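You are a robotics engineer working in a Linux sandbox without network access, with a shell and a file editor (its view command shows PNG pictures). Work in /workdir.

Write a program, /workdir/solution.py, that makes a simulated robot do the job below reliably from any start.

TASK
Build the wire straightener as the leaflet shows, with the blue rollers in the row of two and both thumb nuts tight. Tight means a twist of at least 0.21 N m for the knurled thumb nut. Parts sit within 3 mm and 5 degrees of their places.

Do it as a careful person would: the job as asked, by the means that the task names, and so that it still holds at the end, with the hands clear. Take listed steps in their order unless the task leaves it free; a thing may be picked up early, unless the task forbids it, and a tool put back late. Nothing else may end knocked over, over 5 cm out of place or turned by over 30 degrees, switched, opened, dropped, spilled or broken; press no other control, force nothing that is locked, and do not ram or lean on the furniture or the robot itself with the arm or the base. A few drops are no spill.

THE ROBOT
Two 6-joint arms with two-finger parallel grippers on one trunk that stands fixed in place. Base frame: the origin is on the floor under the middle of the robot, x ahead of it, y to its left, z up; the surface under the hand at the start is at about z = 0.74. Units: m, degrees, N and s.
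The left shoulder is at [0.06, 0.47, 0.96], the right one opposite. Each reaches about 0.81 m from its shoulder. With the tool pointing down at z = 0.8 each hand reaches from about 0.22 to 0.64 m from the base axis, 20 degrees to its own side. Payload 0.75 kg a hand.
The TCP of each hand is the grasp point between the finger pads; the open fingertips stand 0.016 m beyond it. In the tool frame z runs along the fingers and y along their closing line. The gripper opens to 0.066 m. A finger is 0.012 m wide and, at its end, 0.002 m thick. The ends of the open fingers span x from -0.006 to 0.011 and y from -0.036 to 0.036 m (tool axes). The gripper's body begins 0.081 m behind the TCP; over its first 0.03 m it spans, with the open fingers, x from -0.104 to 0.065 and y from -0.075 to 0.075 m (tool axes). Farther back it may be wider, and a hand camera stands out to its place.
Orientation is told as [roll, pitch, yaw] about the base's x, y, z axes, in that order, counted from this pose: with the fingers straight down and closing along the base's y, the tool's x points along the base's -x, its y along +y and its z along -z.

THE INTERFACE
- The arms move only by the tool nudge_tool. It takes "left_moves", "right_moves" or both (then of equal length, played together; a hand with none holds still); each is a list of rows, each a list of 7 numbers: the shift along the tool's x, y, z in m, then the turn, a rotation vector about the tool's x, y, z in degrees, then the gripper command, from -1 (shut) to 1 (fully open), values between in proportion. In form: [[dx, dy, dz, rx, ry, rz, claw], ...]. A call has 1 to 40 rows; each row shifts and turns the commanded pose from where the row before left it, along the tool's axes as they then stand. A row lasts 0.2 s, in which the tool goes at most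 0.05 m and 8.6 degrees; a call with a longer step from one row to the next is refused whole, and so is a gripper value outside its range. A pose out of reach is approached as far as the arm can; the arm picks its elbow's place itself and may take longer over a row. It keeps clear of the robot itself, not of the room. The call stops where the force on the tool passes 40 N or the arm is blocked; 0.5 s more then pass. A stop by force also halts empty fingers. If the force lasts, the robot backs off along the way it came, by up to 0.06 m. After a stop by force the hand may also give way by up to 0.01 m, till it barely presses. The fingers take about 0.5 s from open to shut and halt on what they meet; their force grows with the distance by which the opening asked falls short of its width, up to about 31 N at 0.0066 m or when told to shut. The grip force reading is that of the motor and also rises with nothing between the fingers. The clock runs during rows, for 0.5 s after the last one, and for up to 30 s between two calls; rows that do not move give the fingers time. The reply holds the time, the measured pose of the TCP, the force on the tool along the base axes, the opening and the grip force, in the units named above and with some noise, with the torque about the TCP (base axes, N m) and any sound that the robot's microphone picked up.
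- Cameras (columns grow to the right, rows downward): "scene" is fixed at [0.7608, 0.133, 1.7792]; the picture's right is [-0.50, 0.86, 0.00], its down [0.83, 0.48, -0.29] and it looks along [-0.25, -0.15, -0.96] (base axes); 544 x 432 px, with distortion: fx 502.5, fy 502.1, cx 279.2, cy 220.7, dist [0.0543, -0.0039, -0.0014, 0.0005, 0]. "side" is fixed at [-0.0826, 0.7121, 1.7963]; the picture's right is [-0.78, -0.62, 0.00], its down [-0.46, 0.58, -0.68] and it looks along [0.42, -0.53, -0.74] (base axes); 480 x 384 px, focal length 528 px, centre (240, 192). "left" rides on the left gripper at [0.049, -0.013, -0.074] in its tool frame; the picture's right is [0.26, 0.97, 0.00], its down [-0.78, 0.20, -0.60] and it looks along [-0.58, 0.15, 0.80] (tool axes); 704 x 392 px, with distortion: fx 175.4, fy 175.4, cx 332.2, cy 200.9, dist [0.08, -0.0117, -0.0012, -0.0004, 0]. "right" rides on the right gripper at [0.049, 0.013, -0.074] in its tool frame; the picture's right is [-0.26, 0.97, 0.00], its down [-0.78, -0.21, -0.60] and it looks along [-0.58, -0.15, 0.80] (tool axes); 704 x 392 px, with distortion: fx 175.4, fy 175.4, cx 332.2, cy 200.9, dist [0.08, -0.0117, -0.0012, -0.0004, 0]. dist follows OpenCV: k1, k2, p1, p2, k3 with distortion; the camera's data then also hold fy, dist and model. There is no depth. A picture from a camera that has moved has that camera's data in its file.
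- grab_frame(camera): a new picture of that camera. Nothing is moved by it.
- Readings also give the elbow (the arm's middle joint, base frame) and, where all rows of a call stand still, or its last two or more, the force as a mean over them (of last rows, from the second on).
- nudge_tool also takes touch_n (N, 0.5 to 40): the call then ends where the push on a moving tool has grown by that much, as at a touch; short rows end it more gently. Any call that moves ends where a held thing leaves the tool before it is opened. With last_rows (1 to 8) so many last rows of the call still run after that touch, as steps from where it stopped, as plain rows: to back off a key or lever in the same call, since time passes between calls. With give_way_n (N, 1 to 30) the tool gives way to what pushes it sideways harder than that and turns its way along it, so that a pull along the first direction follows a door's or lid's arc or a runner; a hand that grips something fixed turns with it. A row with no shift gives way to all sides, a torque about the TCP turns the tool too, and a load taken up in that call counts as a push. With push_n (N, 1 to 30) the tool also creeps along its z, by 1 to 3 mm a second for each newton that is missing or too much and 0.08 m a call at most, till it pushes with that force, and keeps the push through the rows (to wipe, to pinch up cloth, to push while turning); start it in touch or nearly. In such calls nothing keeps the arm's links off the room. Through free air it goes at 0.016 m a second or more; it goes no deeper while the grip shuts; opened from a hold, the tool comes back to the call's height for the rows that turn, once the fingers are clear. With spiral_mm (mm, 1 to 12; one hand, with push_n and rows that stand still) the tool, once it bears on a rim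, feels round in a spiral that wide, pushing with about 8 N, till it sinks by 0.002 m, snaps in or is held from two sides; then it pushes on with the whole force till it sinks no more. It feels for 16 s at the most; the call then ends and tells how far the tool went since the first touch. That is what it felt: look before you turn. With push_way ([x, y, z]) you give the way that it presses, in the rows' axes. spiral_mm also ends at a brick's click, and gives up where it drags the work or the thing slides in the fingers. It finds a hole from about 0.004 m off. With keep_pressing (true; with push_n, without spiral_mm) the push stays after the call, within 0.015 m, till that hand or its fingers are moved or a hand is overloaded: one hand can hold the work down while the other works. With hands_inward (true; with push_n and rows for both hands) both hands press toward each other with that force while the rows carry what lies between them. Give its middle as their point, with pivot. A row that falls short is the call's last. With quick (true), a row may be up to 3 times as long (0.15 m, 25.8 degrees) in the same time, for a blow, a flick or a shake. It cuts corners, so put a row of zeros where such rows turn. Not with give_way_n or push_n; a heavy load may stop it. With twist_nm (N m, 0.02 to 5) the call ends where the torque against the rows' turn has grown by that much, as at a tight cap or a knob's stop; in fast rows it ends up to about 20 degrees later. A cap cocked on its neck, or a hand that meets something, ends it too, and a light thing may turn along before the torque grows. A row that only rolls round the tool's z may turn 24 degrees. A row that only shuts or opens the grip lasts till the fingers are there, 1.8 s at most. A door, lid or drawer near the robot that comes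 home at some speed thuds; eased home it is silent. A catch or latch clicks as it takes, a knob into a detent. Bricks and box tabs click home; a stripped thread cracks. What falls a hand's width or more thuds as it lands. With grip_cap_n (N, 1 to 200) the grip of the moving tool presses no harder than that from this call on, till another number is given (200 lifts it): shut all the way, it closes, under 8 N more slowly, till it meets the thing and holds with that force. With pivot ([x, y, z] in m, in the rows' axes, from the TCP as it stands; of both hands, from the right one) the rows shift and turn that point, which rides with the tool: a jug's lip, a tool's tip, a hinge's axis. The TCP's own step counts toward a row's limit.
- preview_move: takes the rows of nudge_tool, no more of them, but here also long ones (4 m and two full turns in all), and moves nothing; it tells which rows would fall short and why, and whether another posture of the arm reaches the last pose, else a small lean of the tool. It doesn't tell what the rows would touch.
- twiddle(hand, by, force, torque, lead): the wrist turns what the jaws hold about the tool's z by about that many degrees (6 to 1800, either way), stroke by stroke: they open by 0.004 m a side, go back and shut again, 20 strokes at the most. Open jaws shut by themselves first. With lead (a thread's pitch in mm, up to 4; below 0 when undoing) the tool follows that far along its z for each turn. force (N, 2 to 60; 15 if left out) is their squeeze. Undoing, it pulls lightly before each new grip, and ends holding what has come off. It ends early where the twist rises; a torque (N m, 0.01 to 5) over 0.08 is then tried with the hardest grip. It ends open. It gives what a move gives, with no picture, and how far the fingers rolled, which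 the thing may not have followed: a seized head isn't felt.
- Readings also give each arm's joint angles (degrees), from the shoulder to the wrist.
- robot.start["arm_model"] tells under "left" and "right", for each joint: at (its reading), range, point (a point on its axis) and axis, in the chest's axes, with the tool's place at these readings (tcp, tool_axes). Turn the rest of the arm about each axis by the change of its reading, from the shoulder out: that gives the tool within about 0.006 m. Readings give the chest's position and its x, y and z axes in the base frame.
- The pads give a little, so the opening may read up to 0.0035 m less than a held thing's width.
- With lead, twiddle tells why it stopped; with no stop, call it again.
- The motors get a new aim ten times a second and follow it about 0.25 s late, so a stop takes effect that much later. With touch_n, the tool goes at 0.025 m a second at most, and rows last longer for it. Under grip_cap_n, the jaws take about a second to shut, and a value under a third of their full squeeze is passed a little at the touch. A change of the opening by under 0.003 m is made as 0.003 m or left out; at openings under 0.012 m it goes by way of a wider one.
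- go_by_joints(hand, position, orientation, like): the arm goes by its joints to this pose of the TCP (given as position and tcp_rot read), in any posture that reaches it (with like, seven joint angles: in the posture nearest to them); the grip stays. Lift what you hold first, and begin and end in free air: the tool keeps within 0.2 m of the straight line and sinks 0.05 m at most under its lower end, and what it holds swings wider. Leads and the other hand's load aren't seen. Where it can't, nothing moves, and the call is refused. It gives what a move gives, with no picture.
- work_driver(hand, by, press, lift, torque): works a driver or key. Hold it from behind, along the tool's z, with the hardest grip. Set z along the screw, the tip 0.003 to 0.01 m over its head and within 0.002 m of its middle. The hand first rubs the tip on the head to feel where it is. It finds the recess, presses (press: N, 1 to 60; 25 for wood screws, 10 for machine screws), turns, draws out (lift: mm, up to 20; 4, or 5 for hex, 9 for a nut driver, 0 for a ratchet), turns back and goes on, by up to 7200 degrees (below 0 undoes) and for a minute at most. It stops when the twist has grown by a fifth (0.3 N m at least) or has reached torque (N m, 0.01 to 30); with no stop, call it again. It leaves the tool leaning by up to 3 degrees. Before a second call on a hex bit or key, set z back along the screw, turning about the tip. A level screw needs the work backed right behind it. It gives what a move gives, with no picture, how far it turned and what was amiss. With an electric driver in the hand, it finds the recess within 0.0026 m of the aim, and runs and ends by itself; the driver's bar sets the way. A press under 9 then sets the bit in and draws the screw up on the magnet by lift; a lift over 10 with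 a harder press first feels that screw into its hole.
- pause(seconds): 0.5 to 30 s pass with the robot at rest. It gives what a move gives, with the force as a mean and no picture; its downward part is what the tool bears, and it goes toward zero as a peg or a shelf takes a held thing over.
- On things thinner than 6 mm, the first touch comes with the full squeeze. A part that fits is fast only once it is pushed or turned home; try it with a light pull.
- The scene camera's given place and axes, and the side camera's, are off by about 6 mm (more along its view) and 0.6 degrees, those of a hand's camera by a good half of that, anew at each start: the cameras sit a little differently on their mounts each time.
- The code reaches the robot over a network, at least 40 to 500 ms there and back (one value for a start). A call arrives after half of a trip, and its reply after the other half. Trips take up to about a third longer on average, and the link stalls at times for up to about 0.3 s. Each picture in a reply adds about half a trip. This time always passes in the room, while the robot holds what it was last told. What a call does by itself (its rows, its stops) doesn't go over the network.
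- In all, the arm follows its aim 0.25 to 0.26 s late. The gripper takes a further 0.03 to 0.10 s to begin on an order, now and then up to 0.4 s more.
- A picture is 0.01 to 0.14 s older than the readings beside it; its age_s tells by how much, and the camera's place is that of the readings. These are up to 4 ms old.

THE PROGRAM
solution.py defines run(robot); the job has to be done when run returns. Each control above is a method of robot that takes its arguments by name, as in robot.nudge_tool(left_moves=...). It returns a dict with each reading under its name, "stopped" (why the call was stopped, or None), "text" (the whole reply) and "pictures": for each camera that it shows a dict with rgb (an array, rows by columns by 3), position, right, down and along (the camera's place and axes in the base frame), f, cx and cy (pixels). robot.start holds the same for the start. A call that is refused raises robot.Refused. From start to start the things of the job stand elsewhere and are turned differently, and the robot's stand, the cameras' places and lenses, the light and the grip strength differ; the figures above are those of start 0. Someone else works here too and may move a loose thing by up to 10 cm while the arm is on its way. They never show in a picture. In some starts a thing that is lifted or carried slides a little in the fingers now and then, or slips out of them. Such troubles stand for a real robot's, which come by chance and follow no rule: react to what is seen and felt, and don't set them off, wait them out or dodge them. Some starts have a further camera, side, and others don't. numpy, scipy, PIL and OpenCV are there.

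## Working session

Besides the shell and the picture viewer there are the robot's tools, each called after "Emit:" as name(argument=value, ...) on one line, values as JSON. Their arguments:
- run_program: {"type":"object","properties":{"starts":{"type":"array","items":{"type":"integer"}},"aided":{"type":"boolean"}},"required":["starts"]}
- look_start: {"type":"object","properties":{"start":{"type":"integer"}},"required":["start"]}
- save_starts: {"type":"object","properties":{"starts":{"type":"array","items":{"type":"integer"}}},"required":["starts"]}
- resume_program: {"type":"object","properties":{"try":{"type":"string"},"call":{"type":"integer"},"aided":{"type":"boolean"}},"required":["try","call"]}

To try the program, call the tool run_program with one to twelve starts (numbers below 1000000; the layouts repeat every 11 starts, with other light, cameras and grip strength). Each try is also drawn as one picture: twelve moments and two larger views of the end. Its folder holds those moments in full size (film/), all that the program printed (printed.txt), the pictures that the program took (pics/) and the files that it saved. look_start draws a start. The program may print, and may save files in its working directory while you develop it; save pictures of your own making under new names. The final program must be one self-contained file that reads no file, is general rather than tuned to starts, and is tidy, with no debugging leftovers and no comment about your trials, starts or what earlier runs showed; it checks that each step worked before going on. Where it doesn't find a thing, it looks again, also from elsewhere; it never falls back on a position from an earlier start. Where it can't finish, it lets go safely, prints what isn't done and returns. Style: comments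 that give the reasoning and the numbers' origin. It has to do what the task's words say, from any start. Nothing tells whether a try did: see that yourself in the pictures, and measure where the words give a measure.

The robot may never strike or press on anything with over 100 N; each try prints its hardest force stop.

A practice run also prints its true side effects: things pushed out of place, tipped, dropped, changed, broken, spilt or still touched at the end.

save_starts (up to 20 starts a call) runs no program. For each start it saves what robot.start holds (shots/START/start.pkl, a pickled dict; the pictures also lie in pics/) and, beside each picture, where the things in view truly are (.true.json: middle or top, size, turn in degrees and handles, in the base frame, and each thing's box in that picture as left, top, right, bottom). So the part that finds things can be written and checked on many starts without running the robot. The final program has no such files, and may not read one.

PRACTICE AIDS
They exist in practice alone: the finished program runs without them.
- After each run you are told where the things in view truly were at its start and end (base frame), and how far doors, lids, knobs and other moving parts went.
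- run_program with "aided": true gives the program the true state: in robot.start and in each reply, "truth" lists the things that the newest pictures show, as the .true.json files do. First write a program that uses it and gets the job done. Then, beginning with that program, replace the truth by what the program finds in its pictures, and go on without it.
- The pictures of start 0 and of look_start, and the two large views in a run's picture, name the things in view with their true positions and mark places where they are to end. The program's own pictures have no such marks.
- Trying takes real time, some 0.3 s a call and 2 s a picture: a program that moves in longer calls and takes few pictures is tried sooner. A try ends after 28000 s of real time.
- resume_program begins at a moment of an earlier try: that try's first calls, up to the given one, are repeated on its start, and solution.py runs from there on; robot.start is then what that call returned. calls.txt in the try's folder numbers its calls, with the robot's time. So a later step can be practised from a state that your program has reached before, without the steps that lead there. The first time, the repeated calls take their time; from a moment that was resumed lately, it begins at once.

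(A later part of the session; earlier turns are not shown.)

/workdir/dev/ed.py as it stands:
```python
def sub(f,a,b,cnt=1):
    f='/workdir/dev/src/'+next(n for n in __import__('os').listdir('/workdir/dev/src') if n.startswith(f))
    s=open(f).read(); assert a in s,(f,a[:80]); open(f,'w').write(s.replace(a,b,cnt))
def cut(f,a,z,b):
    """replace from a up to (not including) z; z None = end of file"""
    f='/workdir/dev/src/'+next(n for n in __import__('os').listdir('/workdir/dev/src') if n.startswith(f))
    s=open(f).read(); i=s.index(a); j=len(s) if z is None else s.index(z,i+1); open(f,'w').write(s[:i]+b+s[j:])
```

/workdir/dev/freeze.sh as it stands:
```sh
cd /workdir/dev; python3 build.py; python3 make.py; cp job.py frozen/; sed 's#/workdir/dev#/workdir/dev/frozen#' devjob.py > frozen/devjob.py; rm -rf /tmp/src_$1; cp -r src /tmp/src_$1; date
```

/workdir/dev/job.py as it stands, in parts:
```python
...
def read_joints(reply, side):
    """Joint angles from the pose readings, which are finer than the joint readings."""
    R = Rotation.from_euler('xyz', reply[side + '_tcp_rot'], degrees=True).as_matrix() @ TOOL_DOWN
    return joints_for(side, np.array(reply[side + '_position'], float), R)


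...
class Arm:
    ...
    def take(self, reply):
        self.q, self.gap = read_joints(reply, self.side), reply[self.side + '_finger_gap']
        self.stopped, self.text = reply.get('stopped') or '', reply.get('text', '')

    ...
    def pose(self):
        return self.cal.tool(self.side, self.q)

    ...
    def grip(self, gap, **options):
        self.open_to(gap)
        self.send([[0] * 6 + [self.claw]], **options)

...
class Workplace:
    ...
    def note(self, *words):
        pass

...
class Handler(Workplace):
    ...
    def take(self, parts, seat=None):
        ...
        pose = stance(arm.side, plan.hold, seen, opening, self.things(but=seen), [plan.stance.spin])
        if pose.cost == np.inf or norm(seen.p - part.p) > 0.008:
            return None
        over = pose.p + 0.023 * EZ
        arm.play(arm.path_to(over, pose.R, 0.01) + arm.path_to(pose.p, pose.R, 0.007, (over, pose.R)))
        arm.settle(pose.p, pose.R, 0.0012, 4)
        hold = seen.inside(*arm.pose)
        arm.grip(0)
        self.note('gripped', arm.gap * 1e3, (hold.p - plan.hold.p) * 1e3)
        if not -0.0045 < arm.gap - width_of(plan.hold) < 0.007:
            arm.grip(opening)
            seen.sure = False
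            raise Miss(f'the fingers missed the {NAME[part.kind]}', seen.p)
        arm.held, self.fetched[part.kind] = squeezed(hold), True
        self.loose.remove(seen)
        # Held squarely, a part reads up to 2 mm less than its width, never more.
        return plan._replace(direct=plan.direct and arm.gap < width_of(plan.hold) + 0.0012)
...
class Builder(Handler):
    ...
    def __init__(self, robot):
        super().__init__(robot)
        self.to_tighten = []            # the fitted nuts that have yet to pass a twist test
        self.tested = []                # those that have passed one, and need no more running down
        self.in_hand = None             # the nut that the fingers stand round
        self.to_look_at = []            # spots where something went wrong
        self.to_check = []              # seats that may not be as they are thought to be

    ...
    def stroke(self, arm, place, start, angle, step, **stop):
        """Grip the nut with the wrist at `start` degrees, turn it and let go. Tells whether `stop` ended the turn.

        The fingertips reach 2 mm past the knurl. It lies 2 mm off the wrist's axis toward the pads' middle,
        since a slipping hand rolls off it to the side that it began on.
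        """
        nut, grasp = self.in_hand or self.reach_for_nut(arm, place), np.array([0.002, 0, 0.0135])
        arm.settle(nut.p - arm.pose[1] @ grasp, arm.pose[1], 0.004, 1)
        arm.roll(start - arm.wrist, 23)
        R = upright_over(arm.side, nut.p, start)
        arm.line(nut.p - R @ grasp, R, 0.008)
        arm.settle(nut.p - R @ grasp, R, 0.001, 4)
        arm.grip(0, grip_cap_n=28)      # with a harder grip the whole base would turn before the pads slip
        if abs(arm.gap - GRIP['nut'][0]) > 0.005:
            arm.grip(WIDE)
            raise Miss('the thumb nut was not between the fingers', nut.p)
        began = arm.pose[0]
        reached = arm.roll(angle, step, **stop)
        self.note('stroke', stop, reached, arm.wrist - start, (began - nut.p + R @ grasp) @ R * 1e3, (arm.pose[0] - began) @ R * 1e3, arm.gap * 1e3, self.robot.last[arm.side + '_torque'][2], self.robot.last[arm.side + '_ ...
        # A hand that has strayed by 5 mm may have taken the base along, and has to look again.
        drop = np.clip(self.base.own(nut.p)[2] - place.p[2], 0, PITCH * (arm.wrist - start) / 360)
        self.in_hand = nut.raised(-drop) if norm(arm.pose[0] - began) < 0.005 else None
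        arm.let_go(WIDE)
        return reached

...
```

```bash
cd /workdir/runs; grep 'stroke\|seated nut' 030_start87/notes.txt | cut -c1-110 | sed -n 8,60p; for f in 027_*/notes.txt 030_*/notes.txt; do echo -n "$(grep -c stroke $f) "; done
```

```text
834 t1495 stroke {'twist_nm': 0.12} False 278 [0.4 0.5 0.1] [1.2 1.2 0.8] 27 0.01 22
844 t1514 stroke {'twist_nm': 0.12} True 222 [ 1.3  0.3 -1.8] [0.4 0.  0.5] 27 -0.19 22
852 t1530 stroke {'twist_nm': 0.23} False 29 [0.3 0.4 0. ] [-0.4 -1.5 -0.2] 27 0.11 22
860 t1544 stroke {'twist_nm': 0.23} False 29 [ 0.6  0.3 -0.3] [ 1.6  0.2 -0.4] 27 0.14 22
869 t1560 stroke {'twist_nm': 0.23} False 29 [0.2 0.4 1.1] [-0.1 -1.1 -0.1] 27 0.15 22
876 t1574 stroke {'twist_nm': 0.23} False 29 [ 0.1  0.1 -0.5] [-0.  -1.1 -0.1] 27 0.11 22
884 t1590 stroke {'twist_nm': 0.23} False 28 [-0.3  0.3 -1.4] [ 0.8 -1.1 -0.1] 27 0.17 22
890 t1601 stroke {'twist_nm': 0.23} False 29 [-0.4 -0.   0.3] [ 0.1 -1.2  0.3] 27 0.15 22
900 t1618 stroke {'twist_nm': 0.23} False 28 [ 0.6 -0.2  1.3] [-1.  -1.5 -0.2] 27 0.22 22
906 t1630 stroke {'twist_nm': 0.23} False 29 [-0.8 -0.4  1.2] [ 0.5 -1.4 -0.2] 27 0.18 22
914 t1642 stroke {} False 33 [-0.4 -0.4  0.6] [ 0.3 -1.4 -0.3] 27 0.28 22
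921 t1652 stroke {} False 33 [ 0.3 -0.3  0.3] [-0.8 -1.9 -0. ] 27 0.15 22
929 t1664 stroke {} False 33 [ 0.7 -0.3  0.4] [-1.3 -1.9 -0.2] 27 0.19 22
936 t1675 stroke {} False 33 [ 0.2 -0.3  0.2] [-2.3 -2.6 -0.1] 27 0.20 22
940 t1679 seated nut [ 0.7 -0.7  0.7] 0.66 0.89 0.79
942 t1683 seated nut [0.4 0.3 1.3] 0.13 0.85 0.78
952 t1698 stroke {'twist_nm': 0.12} True 8.98 [-1.6  0.6  0.8] [-1.8 -1.2 -0.1] 27 -0.16 22
959 t1713 stroke {'twist_nm': 0.23} False 28 [-0.3 -0.   0.3] [-1.  -2.3  0. ] 27 0.24 22
966 t1726 stroke {'twist_nm': 0.23} False 29 [0.1 0.  0.5] [ 1.3 -0.6 -0.5] 27 0.11 22
972 t1738 stroke {'twist_nm': 0.23} False 29 [0.4 0.3 0.3] [ 0.9 -0.6 -0.2] 27 0.23 22
980 t1753 stroke {'twist_nm': 0.23} False 29 [-0.3 -0.2  0.4] [ 0.2 -1.5  0.6] 27 0.10 22
989 t1769 stroke {'twist_nm': 0.23} False 28 [-0.6 -0.2  0.8] [ 1.2 -0.8 -0. ] 27 0.21 22
996 t1782 stroke {'twist_nm': 0.23} False 28 [ 0.6 -0.2  1.3] [ 3.7  1.1 -0.1] 27 0.33 22
1007 t1801 stroke {'twist_nm': 0.23} False 28 [-0.3 -0.2 -0.5] [ 0.6 -1.1 -0.3] 27 0.11 22
1015 t1815 stroke {'twist_nm': 0.23} False 28 [-0.5 -0.1 -1. ] [ 0.5 -1.1  0.1] 27 0.18 22
1021 t1824 stroke {} False 34 [ 0.6 -0.1 -0.3] [-0.5 -1.5  0.2] 27 0.22 22
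1027 t1833 stroke {} False 34 [-0.3 -0.3 -0.6] [ 0.4 -1.4  0.1] 27 0.22 22
1033 t1842 stroke {} False 33 [ 0.3 -0.3 -0.5] [-1.1 -1.8  0.5] 27 0.11 22
1040 t1853 stroke {} False 33 [-0.2 -0.3  0.7] [ 1.2 -0.6  0. ] 27 0.20 23
1044 t1857 seated nut [ 0.8 -0.3  0.9] 1.16 0.88 0.80
1046 t1861 seated nut [0.2 0.2 1.2] 0.31 0.84 0.76
1056 t1876 stroke {'twist_nm': 0.12} True 14.57 [0.6 0.4 0.2] [-0.7 -0.5 -0.3] 27 -0.10 22
1062 t1888 stroke {'twist_nm': 0.23} False 28 [-0.4  0.  -0.5] [ 0.5 -1.4 -0.3] 27 0.27 22
1069 t1902 stroke {'twist_nm': 0.23} False 29 [-0.7 -0.1 -0.5] [ 0.7 -1.5 -0.2] 27 0.19 22
1077 t1914 stroke {'twist_nm': 0.23} True 10.13 [ 0.  -0.2 -0.4] [ 0.1 -0.3 -0. ] 27 -0.13 22
1085 t1925 stroke {} False 33 [ 0.7 -0.  -0. ] [ 0.3 -1.  -0. ] 27 0.12 22
1091 t1934 stroke {} False 34 [ 0.3 -0.  -0.3] [ 0.6 -1.1 -0.2] 27 0.27 22
1097 t1944 stroke {} False 34 [-0.1  0.1  0.5] [ 0.2 -1.5  0.1] 27 0.14 22
1106 t1957 stroke {} False 34 [-0.8 -0.  -0.5] [-0.4 -2.2 -0.2] 27 0.18 22
1110 t1961 seated nut [0.2 0.5 2.1] 0.51 0.83 0.79
1126 t1997 seated nut [ 0.5 -0.4  8.6] 0.32 0.85 0.74
1128 t2003 seated nut [0.5 0.1 8.2] 0.63 0.92 0.88
1138 t2021 stroke {'twist_nm': 0.12} False 278 [ 1.8  0.9 -1.1] [ 0.  -0.5  0.8] 27 0.06 21
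1145 t2037 stroke {'twist_nm': 0.12} False 278 [-0.5  0.3  0.6] [2.  1.9 0.3] 27 0.07 22
1151 t2051 stroke {'twist_nm': 0.12} False 278 [-0.1  0.6 -0.1] [1.3 1.7 0.5] 27 0.07 22
1157 t2065 stroke {'twist_nm': 0.12} False 278 [0.3 0.6 0.2] [0.9 1.  0.7] 27 0.09 22
1166 t2083 stroke {'twist_nm': 0.12} False 278 [ 0.3  0.6 -0.1] [1.  1.  0.7] 27 0.06 22
1176 t2101 stroke {'twist_nm': 0.12} False 278 [-1.2  0.5  2.1] [ 2.3  1.5 -0. ] 27 0.05 22
1184 t2116 stroke {'twist_nm': 0.12} True 235 [-0.   0.4 -0.6] [ 0.6 -1.3  0.4] 27 -0.19 22
1194 t2135 stroke {'twist_nm': 0.23} False 28 [-0.4  0.9 -0.1] [ 0.8 -0.8  0.2] 27 0.25 22
1200 t2146 stroke {'twist_nm': 0.23} True 15.55 [0.2 0.6 1. ] [ 0.4 -0.5 -0.1] 26 -0.07 22
1207 t2156 stroke {} False 33 [-0.2  0.8  0.1] [ 0.2 -1.8  0.2] 27 0.18 21
1216 t2170 stroke {} False 33 [-0.2  0.5 -0.2] [ 0.8 -1.1 -0.2] 27 0.15 22
33 77 29 29 29 30 30 30 29 29 29 0 0 0 0 29 47 0 29 60 29 0 31 0 
```

```bash
cd /workdir/runs; for f in 024_*/notes.txt 026_*/notes.txt 027_*/notes.txt 030_*/notes.txt; do n=$(grep -c stroke $f); [ $n -gt 0 ] && echo "$f $n $(grep stroke $f | awk '{print $NF}' | sort | uniq -c | sort -rn | head -1 | awk '{print $2}') $(grep "stroke {'twist_nm': 0.23}" $f | awk '{printf "%s", substr($6,1,1)}') tq $(grep 'stroke {}' $f | awk '{s+=$(NF-1);n++} END{printf "%.2f", s/n}')"; done
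```

```text
024_start33/notes.txt 34 33 TTTT tq 0.28
024_start34/notes.txt 29 33 TTT tq 0.27
024_start36/notes.txt 30 23 TTFT tq 0.21
024_start38/notes.txt 29 30 TTT tq 0.27
024_start39/notes.txt 29 28 TTT tq 0.29
024_start40/notes.txt 29 33 TTT tq 0.30
024_start42/notes.txt 30 23 TTT tq 0.22
024_start43/notes.txt 29 33 TTT tq 0.31
026_start55/notes.txt 29 30 TTT tq 0.28
026_start56/notes.txt 17 26 TT tq 0.17
026_start57/notes.txt 29 24 TTT tq 0.23
026_start58/notes.txt 33 30 TTTT tq 0.23
026_start59/notes.txt 29 26 TTT tq 0.21
026_start60/notes.txt 34 26 TTTT tq 0.23
026_start61/notes.txt 12 27 T tq 0.27
026_start63/notes.txt 12 26 T tq 0.22
026_start65/notes.txt 33 25 TTTT tq 0.19
026_start67/notes.txt 29 27 TTT tq 0.26
027_start68/notes.txt 33 24 FFTTFFT tq 0.17
027_start69/notes.txt 77 22 FTFTFFFFFFFFFFFTFFFFFFFFFFFFFTFT tq 0.18
027_start70/notes.txt 29 26 TTT tq 0.24
027_start71/notes.txt 29 26 TTT tq 0.23
027_start72/notes.txt 29 22 TTT tq 0.22
027_start73/notes.txt 30 26 TFTT tq 0.20
027_start74/notes.txt 30 26 FTTT tq 0.22
027_start75/notes.txt 30 26 TFTT tq 0.18
027_start76/notes.txt 29 26 TTT tq 0.28
027_start77/notes.txt 29 26 TTT tq 0.21
027_start78/notes.txt 29 31 TTT tq 0.30
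030_start83/notes.txt 29 26 TTT tq 0.26
030_start84/notes.txt 47 26 TTTTTTTT tq 0.26
030_start86/notes.txt 29 27 TTT tq 0.27
030_start87/notes.txt 60 22 FFFFFFFFFFFFFFFFFFTFTFFT tq 0.18
030_start88/notes.txt 29 26 TTT tq 0.23
030_start90/notes.txt 31 30 TTT tq 0.24
```

```bash
cd /workdir/runs; sed -n '768,769p;850,852p' 030_start87/calls.txt | cut -c1-300; grep -rn "grip_force\|grip force" /workdir/dev/*.py | grep -v 'final.py\|job.py' | head; ls /workdir/runs | head -40 | tr '\n' ' '; ls /workdir
```

```text
768 1362.4 s nudge_tool
769 1370.0 s nudge_tool
850 1522.5 s nudge_tool
851 1523.6 s nudge_tool
852 1530.0 s nudge_tool
002_start10 003_start0 004_start0 005_start0 006_start0 007_start0 008_start0 008_start1 008_start2 009_start0 010_start0 011_start0 012_start0 014_start0 014_start1 015_start1 015_start10 015_start11 015_start13 015_start26 015_start27 015_start29 015_start3 015_start6 015_start8 015_start9 016_start10 016_start29 017_start11 017_start27 017_start29 017_start8 018_start8 019_start8 020_start8 021_start8 022_start8 023_start8 024_start33 024_start34 crop.py
dev
mont.py
pics
runs
shots
solution.py
start0
v
```

```bash
cd /workdir/dev; python3 - <<'E'
from ed import *
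sub('e_',"""        self.q, self.gap = read_joints(reply, self.side), reply[self.side + '_finger_gap']
""","""        self.q = read_joints(reply, self.side)
        self.gap, self.squeeze = reply[self.side + '_finger_gap'], reply[self.side + '_grip_force']
""")
sub('h_',"""        arm.grip(0, grip_cap_n=28)      # with a harder grip the whole base would turn before the pads slip
""","""        arm.grip(0, grip_cap_n=self.grip_cap)
""")
sub('h_',"""        began = arm.pose[0]
""","""        if arm.squeeze < 27:            # a weak gripper needs all that it has to pass the twist test
            self.grip_cap = 200
        began = arm.pose[0]
""")
sub('h_',"""        self.in_hand = None             # the nut that the fingers stand round
""","""        self.in_hand = None             # the nut that the fingers stand round
        self.grip_cap = 28              # N; in a harder grip the whole base would turn before the pads slip on a nut
""")
sub('h_',"self.note('gripped', arm.gap * 1e3, ","self.note('gripped', arm.gap * 1e3, arm.squeeze, ")
E
python3 make.py; sh freeze.sh 031; cat /workdir/solution.py
```

```text
once only: []
undefined: set()
2312 lines; over 130 columns: 0
once only: []
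undefined: set()
2312 lines; over 130 columns: 0
import sys
sys.path.insert(0,'/workdir/dev/frozen')
from devjob import *
def run(robot):
    chaos2(int(abs(robot.start['pictures']['scene']['position'][0])*1e6)%100000)
    devrun(robot)
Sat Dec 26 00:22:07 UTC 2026
```

Emit:
run_program(starts=[80,81,82,84,85,89,91,92,93,94,95,96])

```text
start 80: the program ran to its end; ended at 2788 s after 1423 calls; force stops 0; side effects: none; picture: runs/031_start80/film.png
truly, at the start (base frame, m): straightener base middle [0.552, -0.052, 0.77], turned 168.0 degrees; steel axle middle [0.418, 0.389, 0.762], turned 94.0 degrees; flanged bronze bush middle [0.625, 0.105, 0.75], turned 175.0 degrees; white guide roller middle [0.455, -0.169, 0.748], turned -11.0 degrees; steel axle middle [0.641, 0.327, 0.762], turned 41.0 degrees; flanged bronze bush middle [0.404, 0.124, 0.75], turned 103.0 degrees; white guide roller middle [0.468, -0.295, 0.766], turned 173.0 degrees; steel axle middle [0.58, 0.394, 0.762], turned 7.0 degrees; flanged bronze bush middle [0.642, 0.152, 0.75], turned -165.0 degrees; white guide roller middle [0.531, -0.375, 0.766], turned 27.0 degrees; steel axle middle [0.588, 0.073, 0.748], turned 8.0 degrees; flanged bronze bush middle [0.624, 0.195, 0.768], turned 2.0 degrees; blue guide roller middle [0.532, -0.295, 0.766], turned -75.0 degrees; steel axle middle [0.643, 0.273, 0.762], turned 102.0 degrees; flanged bronze bush middle [0.644, 0.39, 0.749], turned -52.0 degrees; blue guide roller middle [0.393, -0.215, 0.748], turned 26.0 degrees
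truly, at the end (base frame, m): straightener base middle [0.367, -0.131, 0.77], turned -167.0 degrees; steel axle middle [0.39, -0.11, 0.768], turned -177.0 degrees; flanged bronze bush middle [0.39, -0.11, 0.772], turned 146.0 degrees; white guide roller middle [0.315, -0.158, 0.773], turned -74.0 degrees; steel axle middle [0.37, -0.145, 0.768], turned 25.0 degrees; flanged bronze bush middle [0.37, -0.145, 0.772], turned -175.0 degrees; white guide roller middle [0.37, -0.145, 0.773], turned -144.0 degrees; steel axle middle [0.316, -0.158, 0.768], turned -42.0 degrees; flanged bronze bush middle [0.336, -0.122, 0.772], turned 97.0 degrees; white guide roller middle [0.425, -0.132, 0.773], turned 71.0 degrees; steel axle middle [0.336, -0.123, 0.768], turned -49.0 degrees; flanged bronze bush middle [0.425, -0.132, 0.772], turned -46.0 degrees; blue guide roller middle [0.336, -0.122, 0.773], turned -60.0 degrees; steel axle middle [0.425, -0.132, 0.768], turned 25.0 degrees; flanged bronze bush middle [0.316, -0.158, 0.772], turned 98.0 degrees; blue guide roller middle [0.39, -0.11, 0.773], turned 99.0 degrees
The straightener is built and both thumb nuts are tight.

start 81: the program ran to its end; ended at 1170 s after 775 calls; force stops 0; side effects: none; picture: runs/031_start81/film.png
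truly, at the start (base frame, m): straightener base middle [0.484, 0.08, 0.77], turned 165.0 degrees; steel axle middle [0.64, 0.432, 0.762], turned 125.0 degrees; flanged bronze bush middle [0.565, 0.392, 0.768], turned 109.0 degrees; white guide roller middle [0.451, -0.039, 0.748], turned -45.0 degrees; steel axle middle [0.603, 0.473, 0.748], turned 146.0 degrees; flanged bronze bush middle [0.657, 0.273, 0.75], turned -90.0 degrees; white guide roller middle [0.474, -0.265, 0.766], turned 172.0 degrees; steel axle middle [0.652, 0.189, 0.751], turned 75.0 degrees; flanged bronze bush middle [0.531, 0.303, 0.768], turned -66.0 degrees; white guide roller middle [0.544, -0.414, 0.766], turned -88.0 degrees; steel axle middle [0.417, 0.431, 0.762], turned -63.0 degrees; flanged bronze bush middle [0.539, 0.444, 0.75], turned 37.0 degrees; blue guide roller middle [0.537, -0.241, 0.766], turned -30.0 degrees; steel axle middle [0.47, 0.442, 0.762], turned 143.0 degrees; flanged bronze bush middle [0.457, 0.206, 0.768], turned 151.0 degrees; blue guide roller middle [0.472, -0.161, 0.766], turned 67.0 degrees
truly, at the end (base frame, m): straightener base middle [0.27, -0.055, 0.77], turned -90.0 degrees; steel axle middle [0.285, -0.11, 0.768], turned 33.0 degrees; flanged bronze bush middle [0.285, -0.11, 0.772], turned 79.0 degrees; white guide roller middle [0.285, -0.11, 0.773], turned -103.0 degrees; steel axle middle [0.255, -0.026, 0.768], turned 15.0 degrees; flanged bronze bush middle [0.284, 0.001, 0.772], turned 157.0 degrees; white guide roller middle [0.284, 0.001, 0.773], turned -126.0 degrees; steel axle middle [0.284, 0.001, 0.768], turned -78.0 degrees; flanged bronze bush middle [0.255, -0.082, 0.772], turned -126.0 degrees; white guide roller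 middle [0.284, -0.054, 0.773], turned 36.0 degrees; steel axle middle [0.285, -0.054, 0.768], turned -63.0 degrees; flanged bronze bush middle [0.254, -0.026, 0.772], turned 50.0 degrees; blue guide roller middle [0.254, -0.082, 0.773], turned -30.0 degrees; steel axle middle [0.255, -0.083, 0.768], turned 125.0 degrees; flanged bronze bush middle [0.285, -0.054, 0.772], turned 121.0 degrees; blue guide roller middle [0.254, -0.026, 0.773], turned 22.0 degrees
Stopped: 30 moves in a row brought no further part into its place
Not done: fitting 1 x top plate, fitting 2 x thumb nut.

start 82: the program ran to its end; ended at 1781 s after 989 calls; force stops 0; side effects: none; picture: runs/031_start82/film.png
truly, at the start (base frame, m): straightener base middle [0.546, -0.059, 0.77], turned 36.0 degrees; steel axle middle [0.561, 0.343, 0.762], turned 64.0 degrees; flanged bronze bush middle [0.491, 0.354, 0.749], turned 6.0 degrees; white guide roller middle [0.493, -0.193, 0.748], turned -78.0 degrees; steel axle middle [0.438, 0.223, 0.748], turned 52.0 degrees; flanged bronze bush middle [0.561, 0.166, 0.768], turned 6.0 degrees; white guide roller middle [0.444, -0.362, 0.748], turned 117.0 degrees; steel axle middle [0.713, 0.358, 0.748], turned -88.0 degrees; flanged bronze bush middle [0.614, 0.243, 0.768], turned 74.0 degrees; white guide roller middle [0.588, -0.431, 0.766], turned 53.0 degrees; steel axle middle [0.57, 0.03, 0.748], turned 149.0 degrees; flanged bronze bush middle [0.455, 0.101, 0.749], turned 43.0 degrees; blue guide roller middle [0.588, -0.361, 0.766], turned -75.0 degrees; steel axle middle [0.693, 0.194, 0.762], turned -112.0 degrees; flanged bronze bush middle [0.676, 0.29, 0.768], turned 39.0 degrees; blue guide roller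 middle [0.571, -0.238, 0.748], turned 46.0 degrees
truly, at the end (base frame, m): straightener base middle [0.368, -0.129, 0.77], turned 26.0 degrees; steel axle middle [0.4, -0.131, 0.768], turned 79.0 degrees; flanged bronze bush middle [0.311, -0.14, 0.772], turned 152.0 degrees; white guide roller middle [0.309, -0.144, 0.786], turned -95.0 degrees; steel axle middle [0.412, -0.091, 0.768], turned -106.0 degrees; flanged bronze bush middle [0.349, -0.155, 0.772], turned -57.0 degrees; white guide roller middle [0.361, -0.116, 0.773], turned -157.0 degrees; steel axle middle [0.311, -0.14, 0.768], turned -104.0 degrees; flanged bronze bush middle [0.413, -0.091, 0.772], turned 40.0 degrees; white guide roller middle [0.413, -0.092, 0.773], turned 139.0 degrees; steel axle middle [0.362, -0.116, 0.768], turned -145.0 degrees; flanged bronze bush middle [0.362, -0.116, 0.772], turned -97.0 degrees; blue guide roller middle [0.588, -0.361, 0.766], turned -75.0 degrees; steel axle middle [0.349, -0.155, 0.768], turned -166.0 degrees; flanged bronze bush middle [0.4, -0.131, 0.772], turned 49.0 degrees; blue guide roller middle [0.571, -0.238, 0.748], turned 46.0 degrees
Stopped: no further bush was found
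Not done: fitting 1 x bush, fitting 1 x white roller, fitting 2 x blue roller, fitting 1 x top plate, fitting 2 x thumb nut.

start 84: the program ran to its end; ended at 1334 s after 833 calls; force stops 0; side effects: none; picture: runs/031_start84/film.png
truly, at the start (base frame, m): straightener base middle [0.545, -0.066, 0.77], turned -91.0 degrees; steel axle middle [0.386, 0.261, 0.748], turned -86.0 degrees; flanged bronze bush middle [0.415, 0.156, 0.75], turned 147.0 degrees; white guide roller middle [0.438, -0.227, 0.766], turned 5.0 degrees; steel axle middle [0.42, 0.205, 0.762], turned -58.0 degrees; flanged bronze bush middle [0.565, 0.247, 0.768], turned 154.0 degrees; white guide roller middle [0.445, -0.306, 0.766], turned 87.0 degrees; steel axle middle [0.572, 0.427, 0.748], turned 140.0 degrees; flanged bronze bush middle [0.542, 0.184, 0.768], turned -18.0 degrees; white guide roller middle [0.527, -0.393, 0.766], turned -79.0 degrees; steel axle middle [0.641, 0.229, 0.762], turned -114.0 degrees; flanged bronze bush middle [0.464, 0.132, 0.768], turned 73.0 degrees; blue guide roller middle [0.532, -0.295, 0.766], turned -75.0 degrees; steel axle middle [0.644, 0.33, 0.762], turned 64.0 degrees; flanged bronze bush middle [0.635, 0.11, 0.75], turned 4.0 degrees; blue guide roller middle [0.386, -0.21, 0.748], turned -96.0 degrees
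truly, at the end (base frame, m): straightener base middle [0.358, -0.116, 0.77], turned -150.0 degrees; steel axle middle [0.375, -0.089, 0.768], turned -20.0 degrees; flanged bronze bush middle [0.326, -0.117, 0.772], turned 86.0 degrees; white guide roller middle [0.366, -0.129, 0.773], turned 80.0 degrees; steel axle middle [0.414, -0.1, 0.768], turned -138.0 degrees; flanged bronze bush middle [0.414, -0.1, 0.772], turned 92.0 degrees; white guide roller middle [0.414, -0.1, 0.773], turned 56.0 degrees; steel axle middle [0.326, -0.117, 0.768], turned 65.0 degrees; flanged bronze bush middle [0.317, -0.157, 0.772], turned -32.0 degrees; white guide roller middle [0.317, -0.157, 0.773], turned 11.0 degrees; steel axle middle [0.317, -0.157, 0.768], turned 171.0 degrees; flanged bronze bush middle [0.366, -0.129, 0.772], turned 0.0 degrees; blue guide roller middle [0.326, -0.117, 0.773], turned 165.0 degrees; steel axle middle [0.366, -0.129, 0.768], turned -3.0 degrees; flanged bronze bush middle [0.375, -0.089, 0.772], turned -42.0 degrees; blue guide roller middle [0.375, -0.089, 0.773], turned -6.0 degrees
Stopped: no further thumb nut was found
Not done: fitting 1 x thumb nut, tightening a thumb nut.

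start 85: the program ran to its end; ended at 1570 s after 929 calls; force stops 0; side effects: none; picture: runs/031_start85/film.png
truly, at the start (base frame, m): straightener base middle [0.572, -0.054, 0.77], turned 130.0 degrees; steel axle middle [0.644, 0.285, 0.762], turned -46.0 degrees; flanged bronze bush middle [0.404, 0.292, 0.749], turned -89.0 degrees; white guide roller middle [0.534, -0.235, 0.766], turned 157.0 degrees; steel axle middle [0.509, 0.111, 0.762], turned 144.0 degrees; flanged bronze bush middle [0.594, 0.136, 0.768], turned 12.0 degrees; white guide roller middle [0.47, -0.305, 0.766], turned 172.0 degrees; steel axle middle [0.552, 0.425, 0.748], turned 144.0 degrees; flanged bronze bush middle [0.59, 0.336, 0.768], turned 6.0 degrees; white guide roller middle [0.533, -0.375, 0.766], turned 52.0 degrees; steel axle middle [0.595, 0.393, 0.762], turned 174.0 degrees; flanged bronze bush middle [0.549, 0.196, 0.768], turned -14.0 degrees; blue guide roller middle [0.531, -0.485, 0.758], turned 0.0 degrees; steel axle middle [0.644, 0.138, 0.762], turned -87.0 degrees; flanged bronze bush middle [0.462, 0.092, 0.75], turned -5.0 degrees; blue guide roller middle [0.421, -0.237, 0.758], turned 116.0 degrees
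truly, at the end (base frame, m): straightener base middle [0.369, -0.114, 0.77], turned -158.0 degrees; steel axle middle [0.427, -0.107, 0.768], turned -114.0 degrees; flanged bronze bush middle [0.39, -0.09, 0.772], turned -88.0 degrees; white guide roller middle [0.427, -0.107, 0.773], turned 134.0 degrees; steel axle middle [0.375, -0.128, 0.768], turned 167.0 degrees; flanged bronze bush middle [0.427, -0.107, 0.772], turned 36.0 degrees; white guide roller middle [0.375, -0.128, 0.773], turned -150.0 degrees; steel axle middle [0.338, -0.111, 0.768], turned 78.0 degrees; flanged bronze bush middle [0.375, -0.128, 0.772], turned 75.0 degrees; white guide roller middle [0.324, -0.15, 0.773], turned 104.0 degrees; steel axle middle [0.39, -0.09, 0.768], turned 169.0 degrees; flanged bronze bush middle [0.324, -0.149, 0.772], turned -83.0 degrees; blue guide roller middle [0.338, -0.111, 0.773], turned 138.0 degrees; steel axle middle [0.324, -0.149, 0.768], turned -123.0 degrees; flanged bronze bush middle [0.338, -0.111, 0.772], turned 0.0 degrees; blue guide roller middle [0.39, -0.09, 0.773], turned -123.0 degrees
The straightener is built and both thumb nuts are tight.

start 89: the program ran to its end; ended at 1596 s after 937 calls; force stops 0; side effects: none; picture: runs/031_start89/film.png
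truly, at the start (base frame, m): straightener base middle [0.56, -0.006, 0.77], turned 19.0 degrees; steel axle middle [0.578, 0.338, 0.768], turned -178.0 degrees; flanged bronze bush middle [0.626, 0.24, 0.768], turned -30.0 degrees; white guide roller middle [0.531, -0.185, 0.757], turned -175.0 degrees; steel axle middle [0.565, 0.388, 0.762], turned -100.0 degrees; flanged bronze bush middle [0.519, 0.222, 0.768], turned -121.0 degrees; white guide roller middle [0.523, -0.263, 0.766], turned 97.0 degrees; steel axle middle [0.395, 0.118, 0.748], turned -126.0 degrees; flanged bronze bush middle [0.417, 0.368, 0.75], turned 154.0 degrees; white guide roller middle [0.539, -0.373, 0.766], turned 51.0 degrees; steel axle middle [0.672, 0.297, 0.748], turned -101.0 degrees; flanged bronze bush middle [0.565, 0.194, 0.768], turned -43.0 degrees; blue guide roller middle [0.534, -0.448, 0.766], turned -166.0 degrees; steel axle middle [0.417, 0.303, 0.762], turned -10.0 degrees; flanged bronze bush middle [0.628, 0.347, 0.768], turned 102.0 degrees; blue guide roller middle [0.463, -0.201, 0.766], turned -78.0 degrees
truly, at the end (base frame, m): straightener base middle [0.367, -0.123, 0.77], turned 26.0 degrees; steel axle middle [0.399, -0.124, 0.768], turned 173.0 degrees; flanged bronze bush middle [0.348, -0.148, 0.772], turned -139.0 degrees; white guide roller middle [0.41, -0.085, 0.773], turned 67.0 degrees; steel axle middle [0.348, -0.148, 0.768], turned -88.0 degrees; flanged bronze bush middle [0.399, -0.124, 0.772], turned -66.0 degrees; white guide roller middle [0.36, -0.109, 0.773], turned 138.0 degrees; steel axle middle [0.31, -0.134, 0.768], turned 61.0 degrees; flanged bronze bush middle [0.36, -0.109, 0.772], turned -47.0 degrees; white guide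 roller middle [0.31, -0.134, 0.773], turned 151.0 degrees; steel axle middle [0.36, -0.109, 0.768], turned -128.0 degrees; flanged bronze bush middle [0.41, -0.085, 0.772], turned -68.0 degrees; blue guide roller middle [0.348, -0.149, 0.773], turned 9.0 degrees; steel axle middle [0.411, -0.085, 0.768], turned 83.0 degrees; flanged bronze bush middle [0.31, -0.133, 0.772], turned 68.0 degrees; blue guide roller middle [0.399, -0.124, 0.773], turned 107.0 degrees
The straightener is built and both thumb nuts are tight.

start 91: the program ran to its end; ended at 3479 s after 2098 calls; force stops 0; side effects: none; picture: runs/031_start91/film.png
truly, at the start (base frame, m): straightener base middle [0.552, -0.052, 0.77], turned 168.0 degrees; steel axle middle [0.419, 0.389, 0.762], turned 94.0 degrees; flanged bronze bush middle [0.625, 0.104, 0.75], turned 175.0 degrees; white guide roller middle [0.455, -0.169, 0.748], turned -11.0 degrees; steel axle middle [0.642, 0.326, 0.762], turned 41.0 degrees; flanged bronze bush middle [0.405, 0.124, 0.75], turned 103.0 degrees; white guide roller middle [0.468, -0.295, 0.766], turned 173.0 degrees; steel axle middle [0.58, 0.394, 0.762], turned 7.0 degrees; flanged bronze bush middle [0.642, 0.152, 0.75], turned -165.0 degrees; white guide roller middle [0.531, -0.375, 0.766], turned 27.0 degrees; steel axle middle [0.588, 0.073, 0.748], turned 8.0 degrees; flanged bronze bush middle [0.624, 0.194, 0.768], turned 2.0 degrees; blue guide roller middle [0.532, -0.295, 0.766], turned -75.0 degrees; steel axle middle [0.643, 0.273, 0.762], turned 102.0 degrees; flanged bronze bush middle [0.645, 0.39, 0.749], turned -52.0 degrees; blue guide roller middle [0.393, -0.215, 0.748], turned 26.0 degrees
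truly, at the end (base frame, m): straightener base middle [0.365, -0.121, 0.77], turned -164.0 degrees; steel axle middle [0.388, -0.099, 0.768], turned -176.0 degrees; flanged bronze bush middle [0.369, -0.136, 0.772], turned -158.0 degrees; white guide roller middle [0.316, -0.151, 0.773], turned -71.0 degrees; steel axle middle [0.369, -0.136, 0.768], turned 27.0 degrees; flanged bronze bush middle [0.316, -0.151, 0.772], turned 82.0 degrees; white guide roller middle [0.369, -0.136, 0.773], turned -144.0 degrees; steel axle middle [0.316, -0.151, 0.768], turned -6.0 degrees; flanged bronze bush middle [0.335, -0.114, 0.772], turned 112.0 degrees; white guide roller middle [0.423, -0.121, 0.773], turned 58.0 degrees; steel axle middle [0.334, -0.114, 0.768], turned -21.0 degrees; flanged bronze bush middle [0.423, -0.121, 0.772], turned -42.0 degrees; blue guide roller middle [0.335, -0.115, 0.773], turned -75.0 degrees; steel axle middle [0.423, -0.121, 0.768], turned 26.0 degrees; flanged bronze bush middle [0.388, -0.099, 0.772], turned 155.0 degrees; blue guide roller middle [0.388, -0.1, 0.773], turned 7.0 degrees
The straightener is built and both thumb nuts are tight.

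start 92: the program ran to its end; ended at 1821 s after 1002 calls; force stops 0; side effects: none; picture: runs/031_start92/film.png
truly, at the start (base frame, m): straightener base middle [0.484, 0.08, 0.77], turned 165.0 degrees; steel axle middle [0.64, 0.432, 0.762], turned 125.0 degrees; flanged bronze bush middle [0.565, 0.392, 0.768], turned 109.0 degrees; white guide roller middle [0.451, -0.039, 0.748], turned -45.0 degrees; steel axle middle [0.603, 0.473, 0.748], turned 146.0 degrees; flanged bronze bush middle [0.657, 0.273, 0.75], turned -90.0 degrees; white guide roller middle [0.474, -0.265, 0.766], turned 172.0 degrees; steel axle middle [0.652, 0.189, 0.751], turned 75.0 degrees; flanged bronze bush middle [0.531, 0.303, 0.768], turned -66.0 degrees; white guide roller middle [0.544, -0.414, 0.766], turned -88.0 degrees; steel axle middle [0.417, 0.431, 0.762], turned -63.0 degrees; flanged bronze bush middle [0.539, 0.444, 0.75], turned 37.0 degrees; blue guide roller middle [0.537, -0.241, 0.766], turned -30.0 degrees; steel axle middle [0.47, 0.442, 0.762], turned 143.0 degrees; flanged bronze bush middle [0.457, 0.206, 0.768], turned 151.0 degrees; blue guide roller middle [0.472, -0.161, 0.766], turned 67.0 degrees
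truly, at the end (base frame, m): straightener base middle [0.268, -0.052, 0.77], turned -93.0 degrees; steel axle middle [0.28, -0.108, 0.768], turned 48.0 degrees; flanged bronze bush middle [0.28, -0.108, 0.772], turned 17.0 degrees; white guide roller middle [0.28, -0.108, 0.773], turned -105.0 degrees; steel axle middle [0.254, -0.023, 0.768], turned -117.0 degrees; flanged bronze bush middle [0.285, 0.004, 0.772], turned 161.0 degrees; white guide roller middle [0.285, 0.004, 0.773], turned -171.0 degrees; steel axle middle [0.285, 0.004, 0.768], turned -79.0 degrees; flanged bronze bush middle [0.252, -0.079, 0.772], turned -128.0 degrees; white guide roller middle [0.282, -0.052, 0.773], turned 29.0 degrees; steel axle middle [0.283, -0.052, 0.768], turned -61.0 degrees; flanged bronze bush middle [0.254, -0.023, 0.772], turned 65.0 degrees; blue guide roller middle [0.251, -0.079, 0.773], turned -78.0 degrees; steel axle middle [0.252, -0.079, 0.768], turned 123.0 degrees; flanged bronze bush middle [0.283, -0.052, 0.772], turned 121.0 degrees; blue guide roller middle [0.254, -0.023, 0.773], turned 20.0 degrees
The straightener is built and both thumb nuts are tight.

start 93: the program ran to its end; ended at 1740 s after 952 calls; force stops 0; side effects: none; picture: runs/031_start93/film.png
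truly, at the start (base frame, m): straightener base middle [0.546, -0.059, 0.77], turned 36.0 degrees; steel axle middle [0.561, 0.343, 0.762], turned 64.0 degrees; flanged bronze bush middle [0.491, 0.354, 0.749], turned 6.0 degrees; white guide roller middle [0.493, -0.193, 0.748], turned -78.0 degrees; steel axle middle [0.438, 0.223, 0.748], turned 52.0 degrees; flanged bronze bush middle [0.561, 0.166, 0.768], turned 6.0 degrees; white guide roller middle [0.444, -0.362, 0.748], turned 117.0 degrees; steel axle middle [0.713, 0.358, 0.748], turned -88.0 degrees; flanged bronze bush middle [0.614, 0.243, 0.768], turned 74.0 degrees; white guide roller middle [0.588, -0.431, 0.766], turned 53.0 degrees; steel axle middle [0.57, 0.03, 0.748], turned 149.0 degrees; flanged bronze bush middle [0.455, 0.101, 0.749], turned 43.0 degrees; blue guide roller middle [0.588, -0.361, 0.766], turned -75.0 degrees; steel axle middle [0.693, 0.194, 0.762], turned -112.0 degrees; flanged bronze bush middle [0.676, 0.29, 0.768], turned 39.0 degrees; blue guide roller middle [0.571, -0.238, 0.748], turned 46.0 degrees
truly, at the end (base frame, m): straightener base middle [0.37, -0.129, 0.77], turned 21.0 degrees; steel axle middle [0.401, -0.133, 0.768], turned 86.0 degrees; flanged bronze bush middle [0.365, -0.115, 0.772], turned 144.0 degrees; white guide roller middle [0.365, -0.115, 0.773], turned -72.0 degrees; steel axle middle [0.417, -0.096, 0.768], turned -36.0 degrees; flanged bronze bush middle [0.417, -0.095, 0.772], turned 11.0 degrees; white guide roller middle [0.312, -0.135, 0.773], turned 169.0 degrees; steel axle middle [0.365, -0.115, 0.768], turned -107.0 degrees; flanged bronze bush middle [0.401, -0.133, 0.772], turned 19.0 degrees; white guide roller middle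 [0.417, -0.095, 0.773], turned 119.0 degrees; steel axle middle [0.312, -0.135, 0.768], turned -126.0 degrees; flanged bronze bush middle [0.312, -0.135, 0.772], turned -47.0 degrees; blue guide roller middle [0.401, -0.133, 0.773], turned 80.0 degrees; steel axle middle [0.349, -0.153, 0.768], turned -169.0 degrees; flanged bronze bush middle [0.349, -0.153, 0.772], turned 43.0 degrees; blue guide roller middle [0.349, -0.154, 0.773], turned 68.0 degrees
The straightener is built and both thumb nuts are tight.

start 94: the program ran to its end; ended at 1558 s after 961 calls; force stops 0; side effects: none; picture: runs/031_start94/film.png
truly, at the start (base frame, m): straightener base middle [0.527, 0.051, 0.77], turned 79.0 degrees; steel axle middle [0.517, 0.479, 0.768], turned -165.0 degrees; flanged bronze bush middle [0.392, 0.306, 0.749], turned 153.0 degrees; white guide roller middle [0.532, -0.125, 0.766], turned 158.0 degrees; steel axle middle [0.575, 0.207, 0.762], turned 151.0 degrees; flanged bronze bush middle [0.463, 0.511, 0.75], turned -4.0 degrees; white guide roller middle [0.468, -0.195, 0.766], turned 173.0 degrees; steel axle middle [0.437, 0.148, 0.762], turned -125.0 degrees; flanged bronze bush middle [0.411, 0.413, 0.768], turned 74.0 degrees; white guide roller middle [0.43, -0.363, 0.758], turned 6.0 degrees; steel axle middle [0.62, 0.206, 0.762], turned 19.0 degrees; flanged bronze bush middle [0.557, 0.388, 0.768], turned -13.0 degrees; blue guide roller middle [0.534, -0.363, 0.757], turned 81.0 degrees; steel axle middle [0.644, 0.267, 0.762], turned -144.0 degrees; flanged bronze bush middle [0.4, 0.362, 0.768], turned 140.0 degrees; blue guide roller middle [0.419, -0.13, 0.758], turned -55.0 degrees
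truly, at the end (base frame, m): straightener base middle [0.342, -0.111, 0.77], turned 53.0 degrees; steel axle middle [0.363, -0.058, 0.768], turned 130.0 degrees; flanged bronze bush middle [0.363, -0.058, 0.772], turned -80.0 degrees; white guide roller middle [0.296, -0.148, 0.773], turned -133.0 degrees; steel axle middle [0.407, -0.143, 0.751], turned -90.0 degrees; flanged bronze bush middle [0.418, -0.146, 0.749], turned 79.0 degrees; white guide roller middle [0.329, -0.103, 0.773], turned 121.0 degrees; steel axle middle [0.33, -0.102, 0.768], turned 171.0 degrees; flanged bronze bush middle [0.329, -0.103, 0.772], turned 82.0 degrees; white guide roller middle [0.363, -0.058, 0.773], turned -159.0 degrees; steel axle middle [0.296, -0.147, 0.768], turned -20.0 degrees; flanged bronze bush middle [0.336, -0.142, 0.772], turned -24.0 degrees; blue guide roller middle [0.372, -0.099, 0.766], turned -43.0 degrees; steel axle middle [0.336, -0.143, 0.768], turned 130.0 degrees; flanged bronze bush middle [0.296, -0.148, 0.772], turned -124.0 degrees; blue guide roller middle [0.336, -0.142, 0.773], turned -106.0 degrees
Stopped: 30 moves in a row brought no further part into its place
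Not done: fitting 1 x blue roller, fitting 1 x top plate, fitting 2 x thumb nut.

start 95: the program ran to its end; ended at 1277 s after 690 calls; force stops 0; side effects: none; picture: runs/031_start95/film.png
truly, at the start (base frame, m): straightener base middle [0.545, -0.066, 0.77], turned -91.0 degrees; steel axle middle [0.386, 0.261, 0.748], turned -86.0 degrees; flanged bronze bush middle [0.415, 0.156, 0.75], turned 147.0 degrees; white guide roller middle [0.438, -0.227, 0.766], turned 5.0 degrees; steel axle middle [0.42, 0.205, 0.762], turned -58.0 degrees; flanged bronze bush middle [0.565, 0.247, 0.768], turned 154.0 degrees; white guide roller middle [0.445, -0.306, 0.766], turned 87.0 degrees; steel axle middle [0.572, 0.427, 0.748], turned 140.0 degrees; flanged bronze bush middle [0.542, 0.184, 0.768], turned -18.0 degrees; white guide roller middle [0.527, -0.393, 0.766], turned -79.0 degrees; steel axle middle [0.641, 0.229, 0.762], turned -114.0 degrees; flanged bronze bush middle [0.464, 0.132, 0.768], turned 73.0 degrees; blue guide roller middle [0.532, -0.295, 0.766], turned -75.0 degrees; steel axle middle [0.644, 0.33, 0.762], turned 64.0 degrees; flanged bronze bush middle [0.635, 0.11, 0.75], turned 4.0 degrees; blue guide roller middle [0.386, -0.21, 0.748], turned -96.0 degrees
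truly, at the end (base frame, m): straightener base middle [0.359, -0.114, 0.77], turned -149.0 degrees; steel axle middle [0.375, -0.087, 0.768], turned -11.0 degrees; flanged bronze bush middle [0.327, -0.116, 0.772], turned 87.0 degrees; white guide roller middle [0.412, -0.102, 0.786], turned 84.0 degrees; steel axle middle [0.414, -0.098, 0.768], turned -135.0 degrees; flanged bronze bush middle [0.414, -0.098, 0.772], turned 65.0 degrees; white guide roller middle [0.445, -0.306, 0.766], turned 87.0 degrees; steel axle middle [0.327, -0.116, 0.768], turned -71.0 degrees; flanged bronze bush middle [0.319, -0.157, 0.772], turned -31.0 degrees; white guide roller middle [0.527, -0.393, 0.766], turned -79.0 degrees; steel axle middle [0.319, -0.156, 0.768], turned 172.0 degrees; flanged bronze bush middle [0.366, -0.127, 0.772], turned -46.0 degrees; blue guide roller middle [0.532, -0.295, 0.766], turned -75.0 degrees; steel axle middle [0.366, -0.127, 0.768], turned -25.0 degrees; flanged bronze bush middle [0.375, -0.087, 0.772], turned -39.0 degrees; blue guide roller middle [0.386, -0.21, 0.748], turned -96.0 degrees
Stopped: no further bush was found
Not done: fitting 1 x bush, fitting 3 x white roller, fitting 2 x blue roller, fitting 1 x top plate, fitting 2 x thumb nut.

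start 96: the program ran to its end; ended at 1707 s after 1000 calls; force stops 0; side effects: none; picture: runs/031_start96/film.png
truly, at the start (base frame, m): straightener base middle [0.572, -0.054, 0.77], turned 130.0 degrees; steel axle middle [0.644, 0.285, 0.762], turned -46.0 degrees; flanged bronze bush middle [0.404, 0.292, 0.749], turned -89.0 degrees; white guide roller middle [0.534, -0.235, 0.766], turned 157.0 degrees; steel axle middle [0.509, 0.111, 0.762], turned 144.0 degrees; flanged bronze bush middle [0.594, 0.136, 0.768], turned 12.0 degrees; white guide roller middle [0.47, -0.305, 0.766], turned 172.0 degrees; steel axle middle [0.552, 0.425, 0.748], turned 144.0 degrees; flanged bronze bush middle [0.59, 0.336, 0.768], turned 6.0 degrees; white guide roller middle [0.533, -0.375, 0.766], turned 52.0 degrees; steel axle middle [0.595, 0.393, 0.762], turned 174.0 degrees; flanged bronze bush middle [0.549, 0.196, 0.768], turned -14.0 degrees; blue guide roller middle [0.531, -0.485, 0.758], turned 0.0 degrees; steel axle middle [0.644, 0.138, 0.762], turned -87.0 degrees; flanged bronze bush middle [0.462, 0.092, 0.75], turned -5.0 degrees; blue guide roller middle [0.421, -0.237, 0.758], turned 116.0 degrees
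truly, at the end (base frame, m): straightener base middle [0.376, -0.086, 0.77], turned -176.0 degrees; steel axle middle [0.432, -0.096, 0.768], turned -142.0 degrees; flanged bronze bush middle [0.402, -0.069, 0.772], turned -55.0 degrees; white guide roller middle [0.376, -0.1, 0.773], turned 157.0 degrees; steel axle middle [0.321, -0.105, 0.768], turned 153.0 degrees; flanged bronze bush middle [0.432, -0.096, 0.772], turned 16.0 degrees; white guide roller middle [0.321, -0.105, 0.773], turned -93.0 degrees; steel axle middle [0.347, -0.073, 0.768], turned 61.0 degrees; flanged bronze bush middle [0.377, -0.101, 0.772], turned 24.0 degrees; white guide roller middle [0.432, -0.096, 0.773], turned 85.0 degrees; steel axle middle [0.402, -0.069, 0.768], turned 150.0 degrees; flanged bronze bush middle [0.321, -0.105, 0.772], turned -51.0 degrees; blue guide roller middle [0.347, -0.073, 0.773], turned 122.0 degrees; steel axle middle [0.377, -0.101, 0.768], turned -156.0 degrees; flanged bronze bush middle [0.347, -0.073, 0.772], turned 173.0 degrees; blue guide roller middle [0.402, -0.069, 0.773], turned -143.0 degrees
The straightener is built and both thumb nuts are tight.
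```

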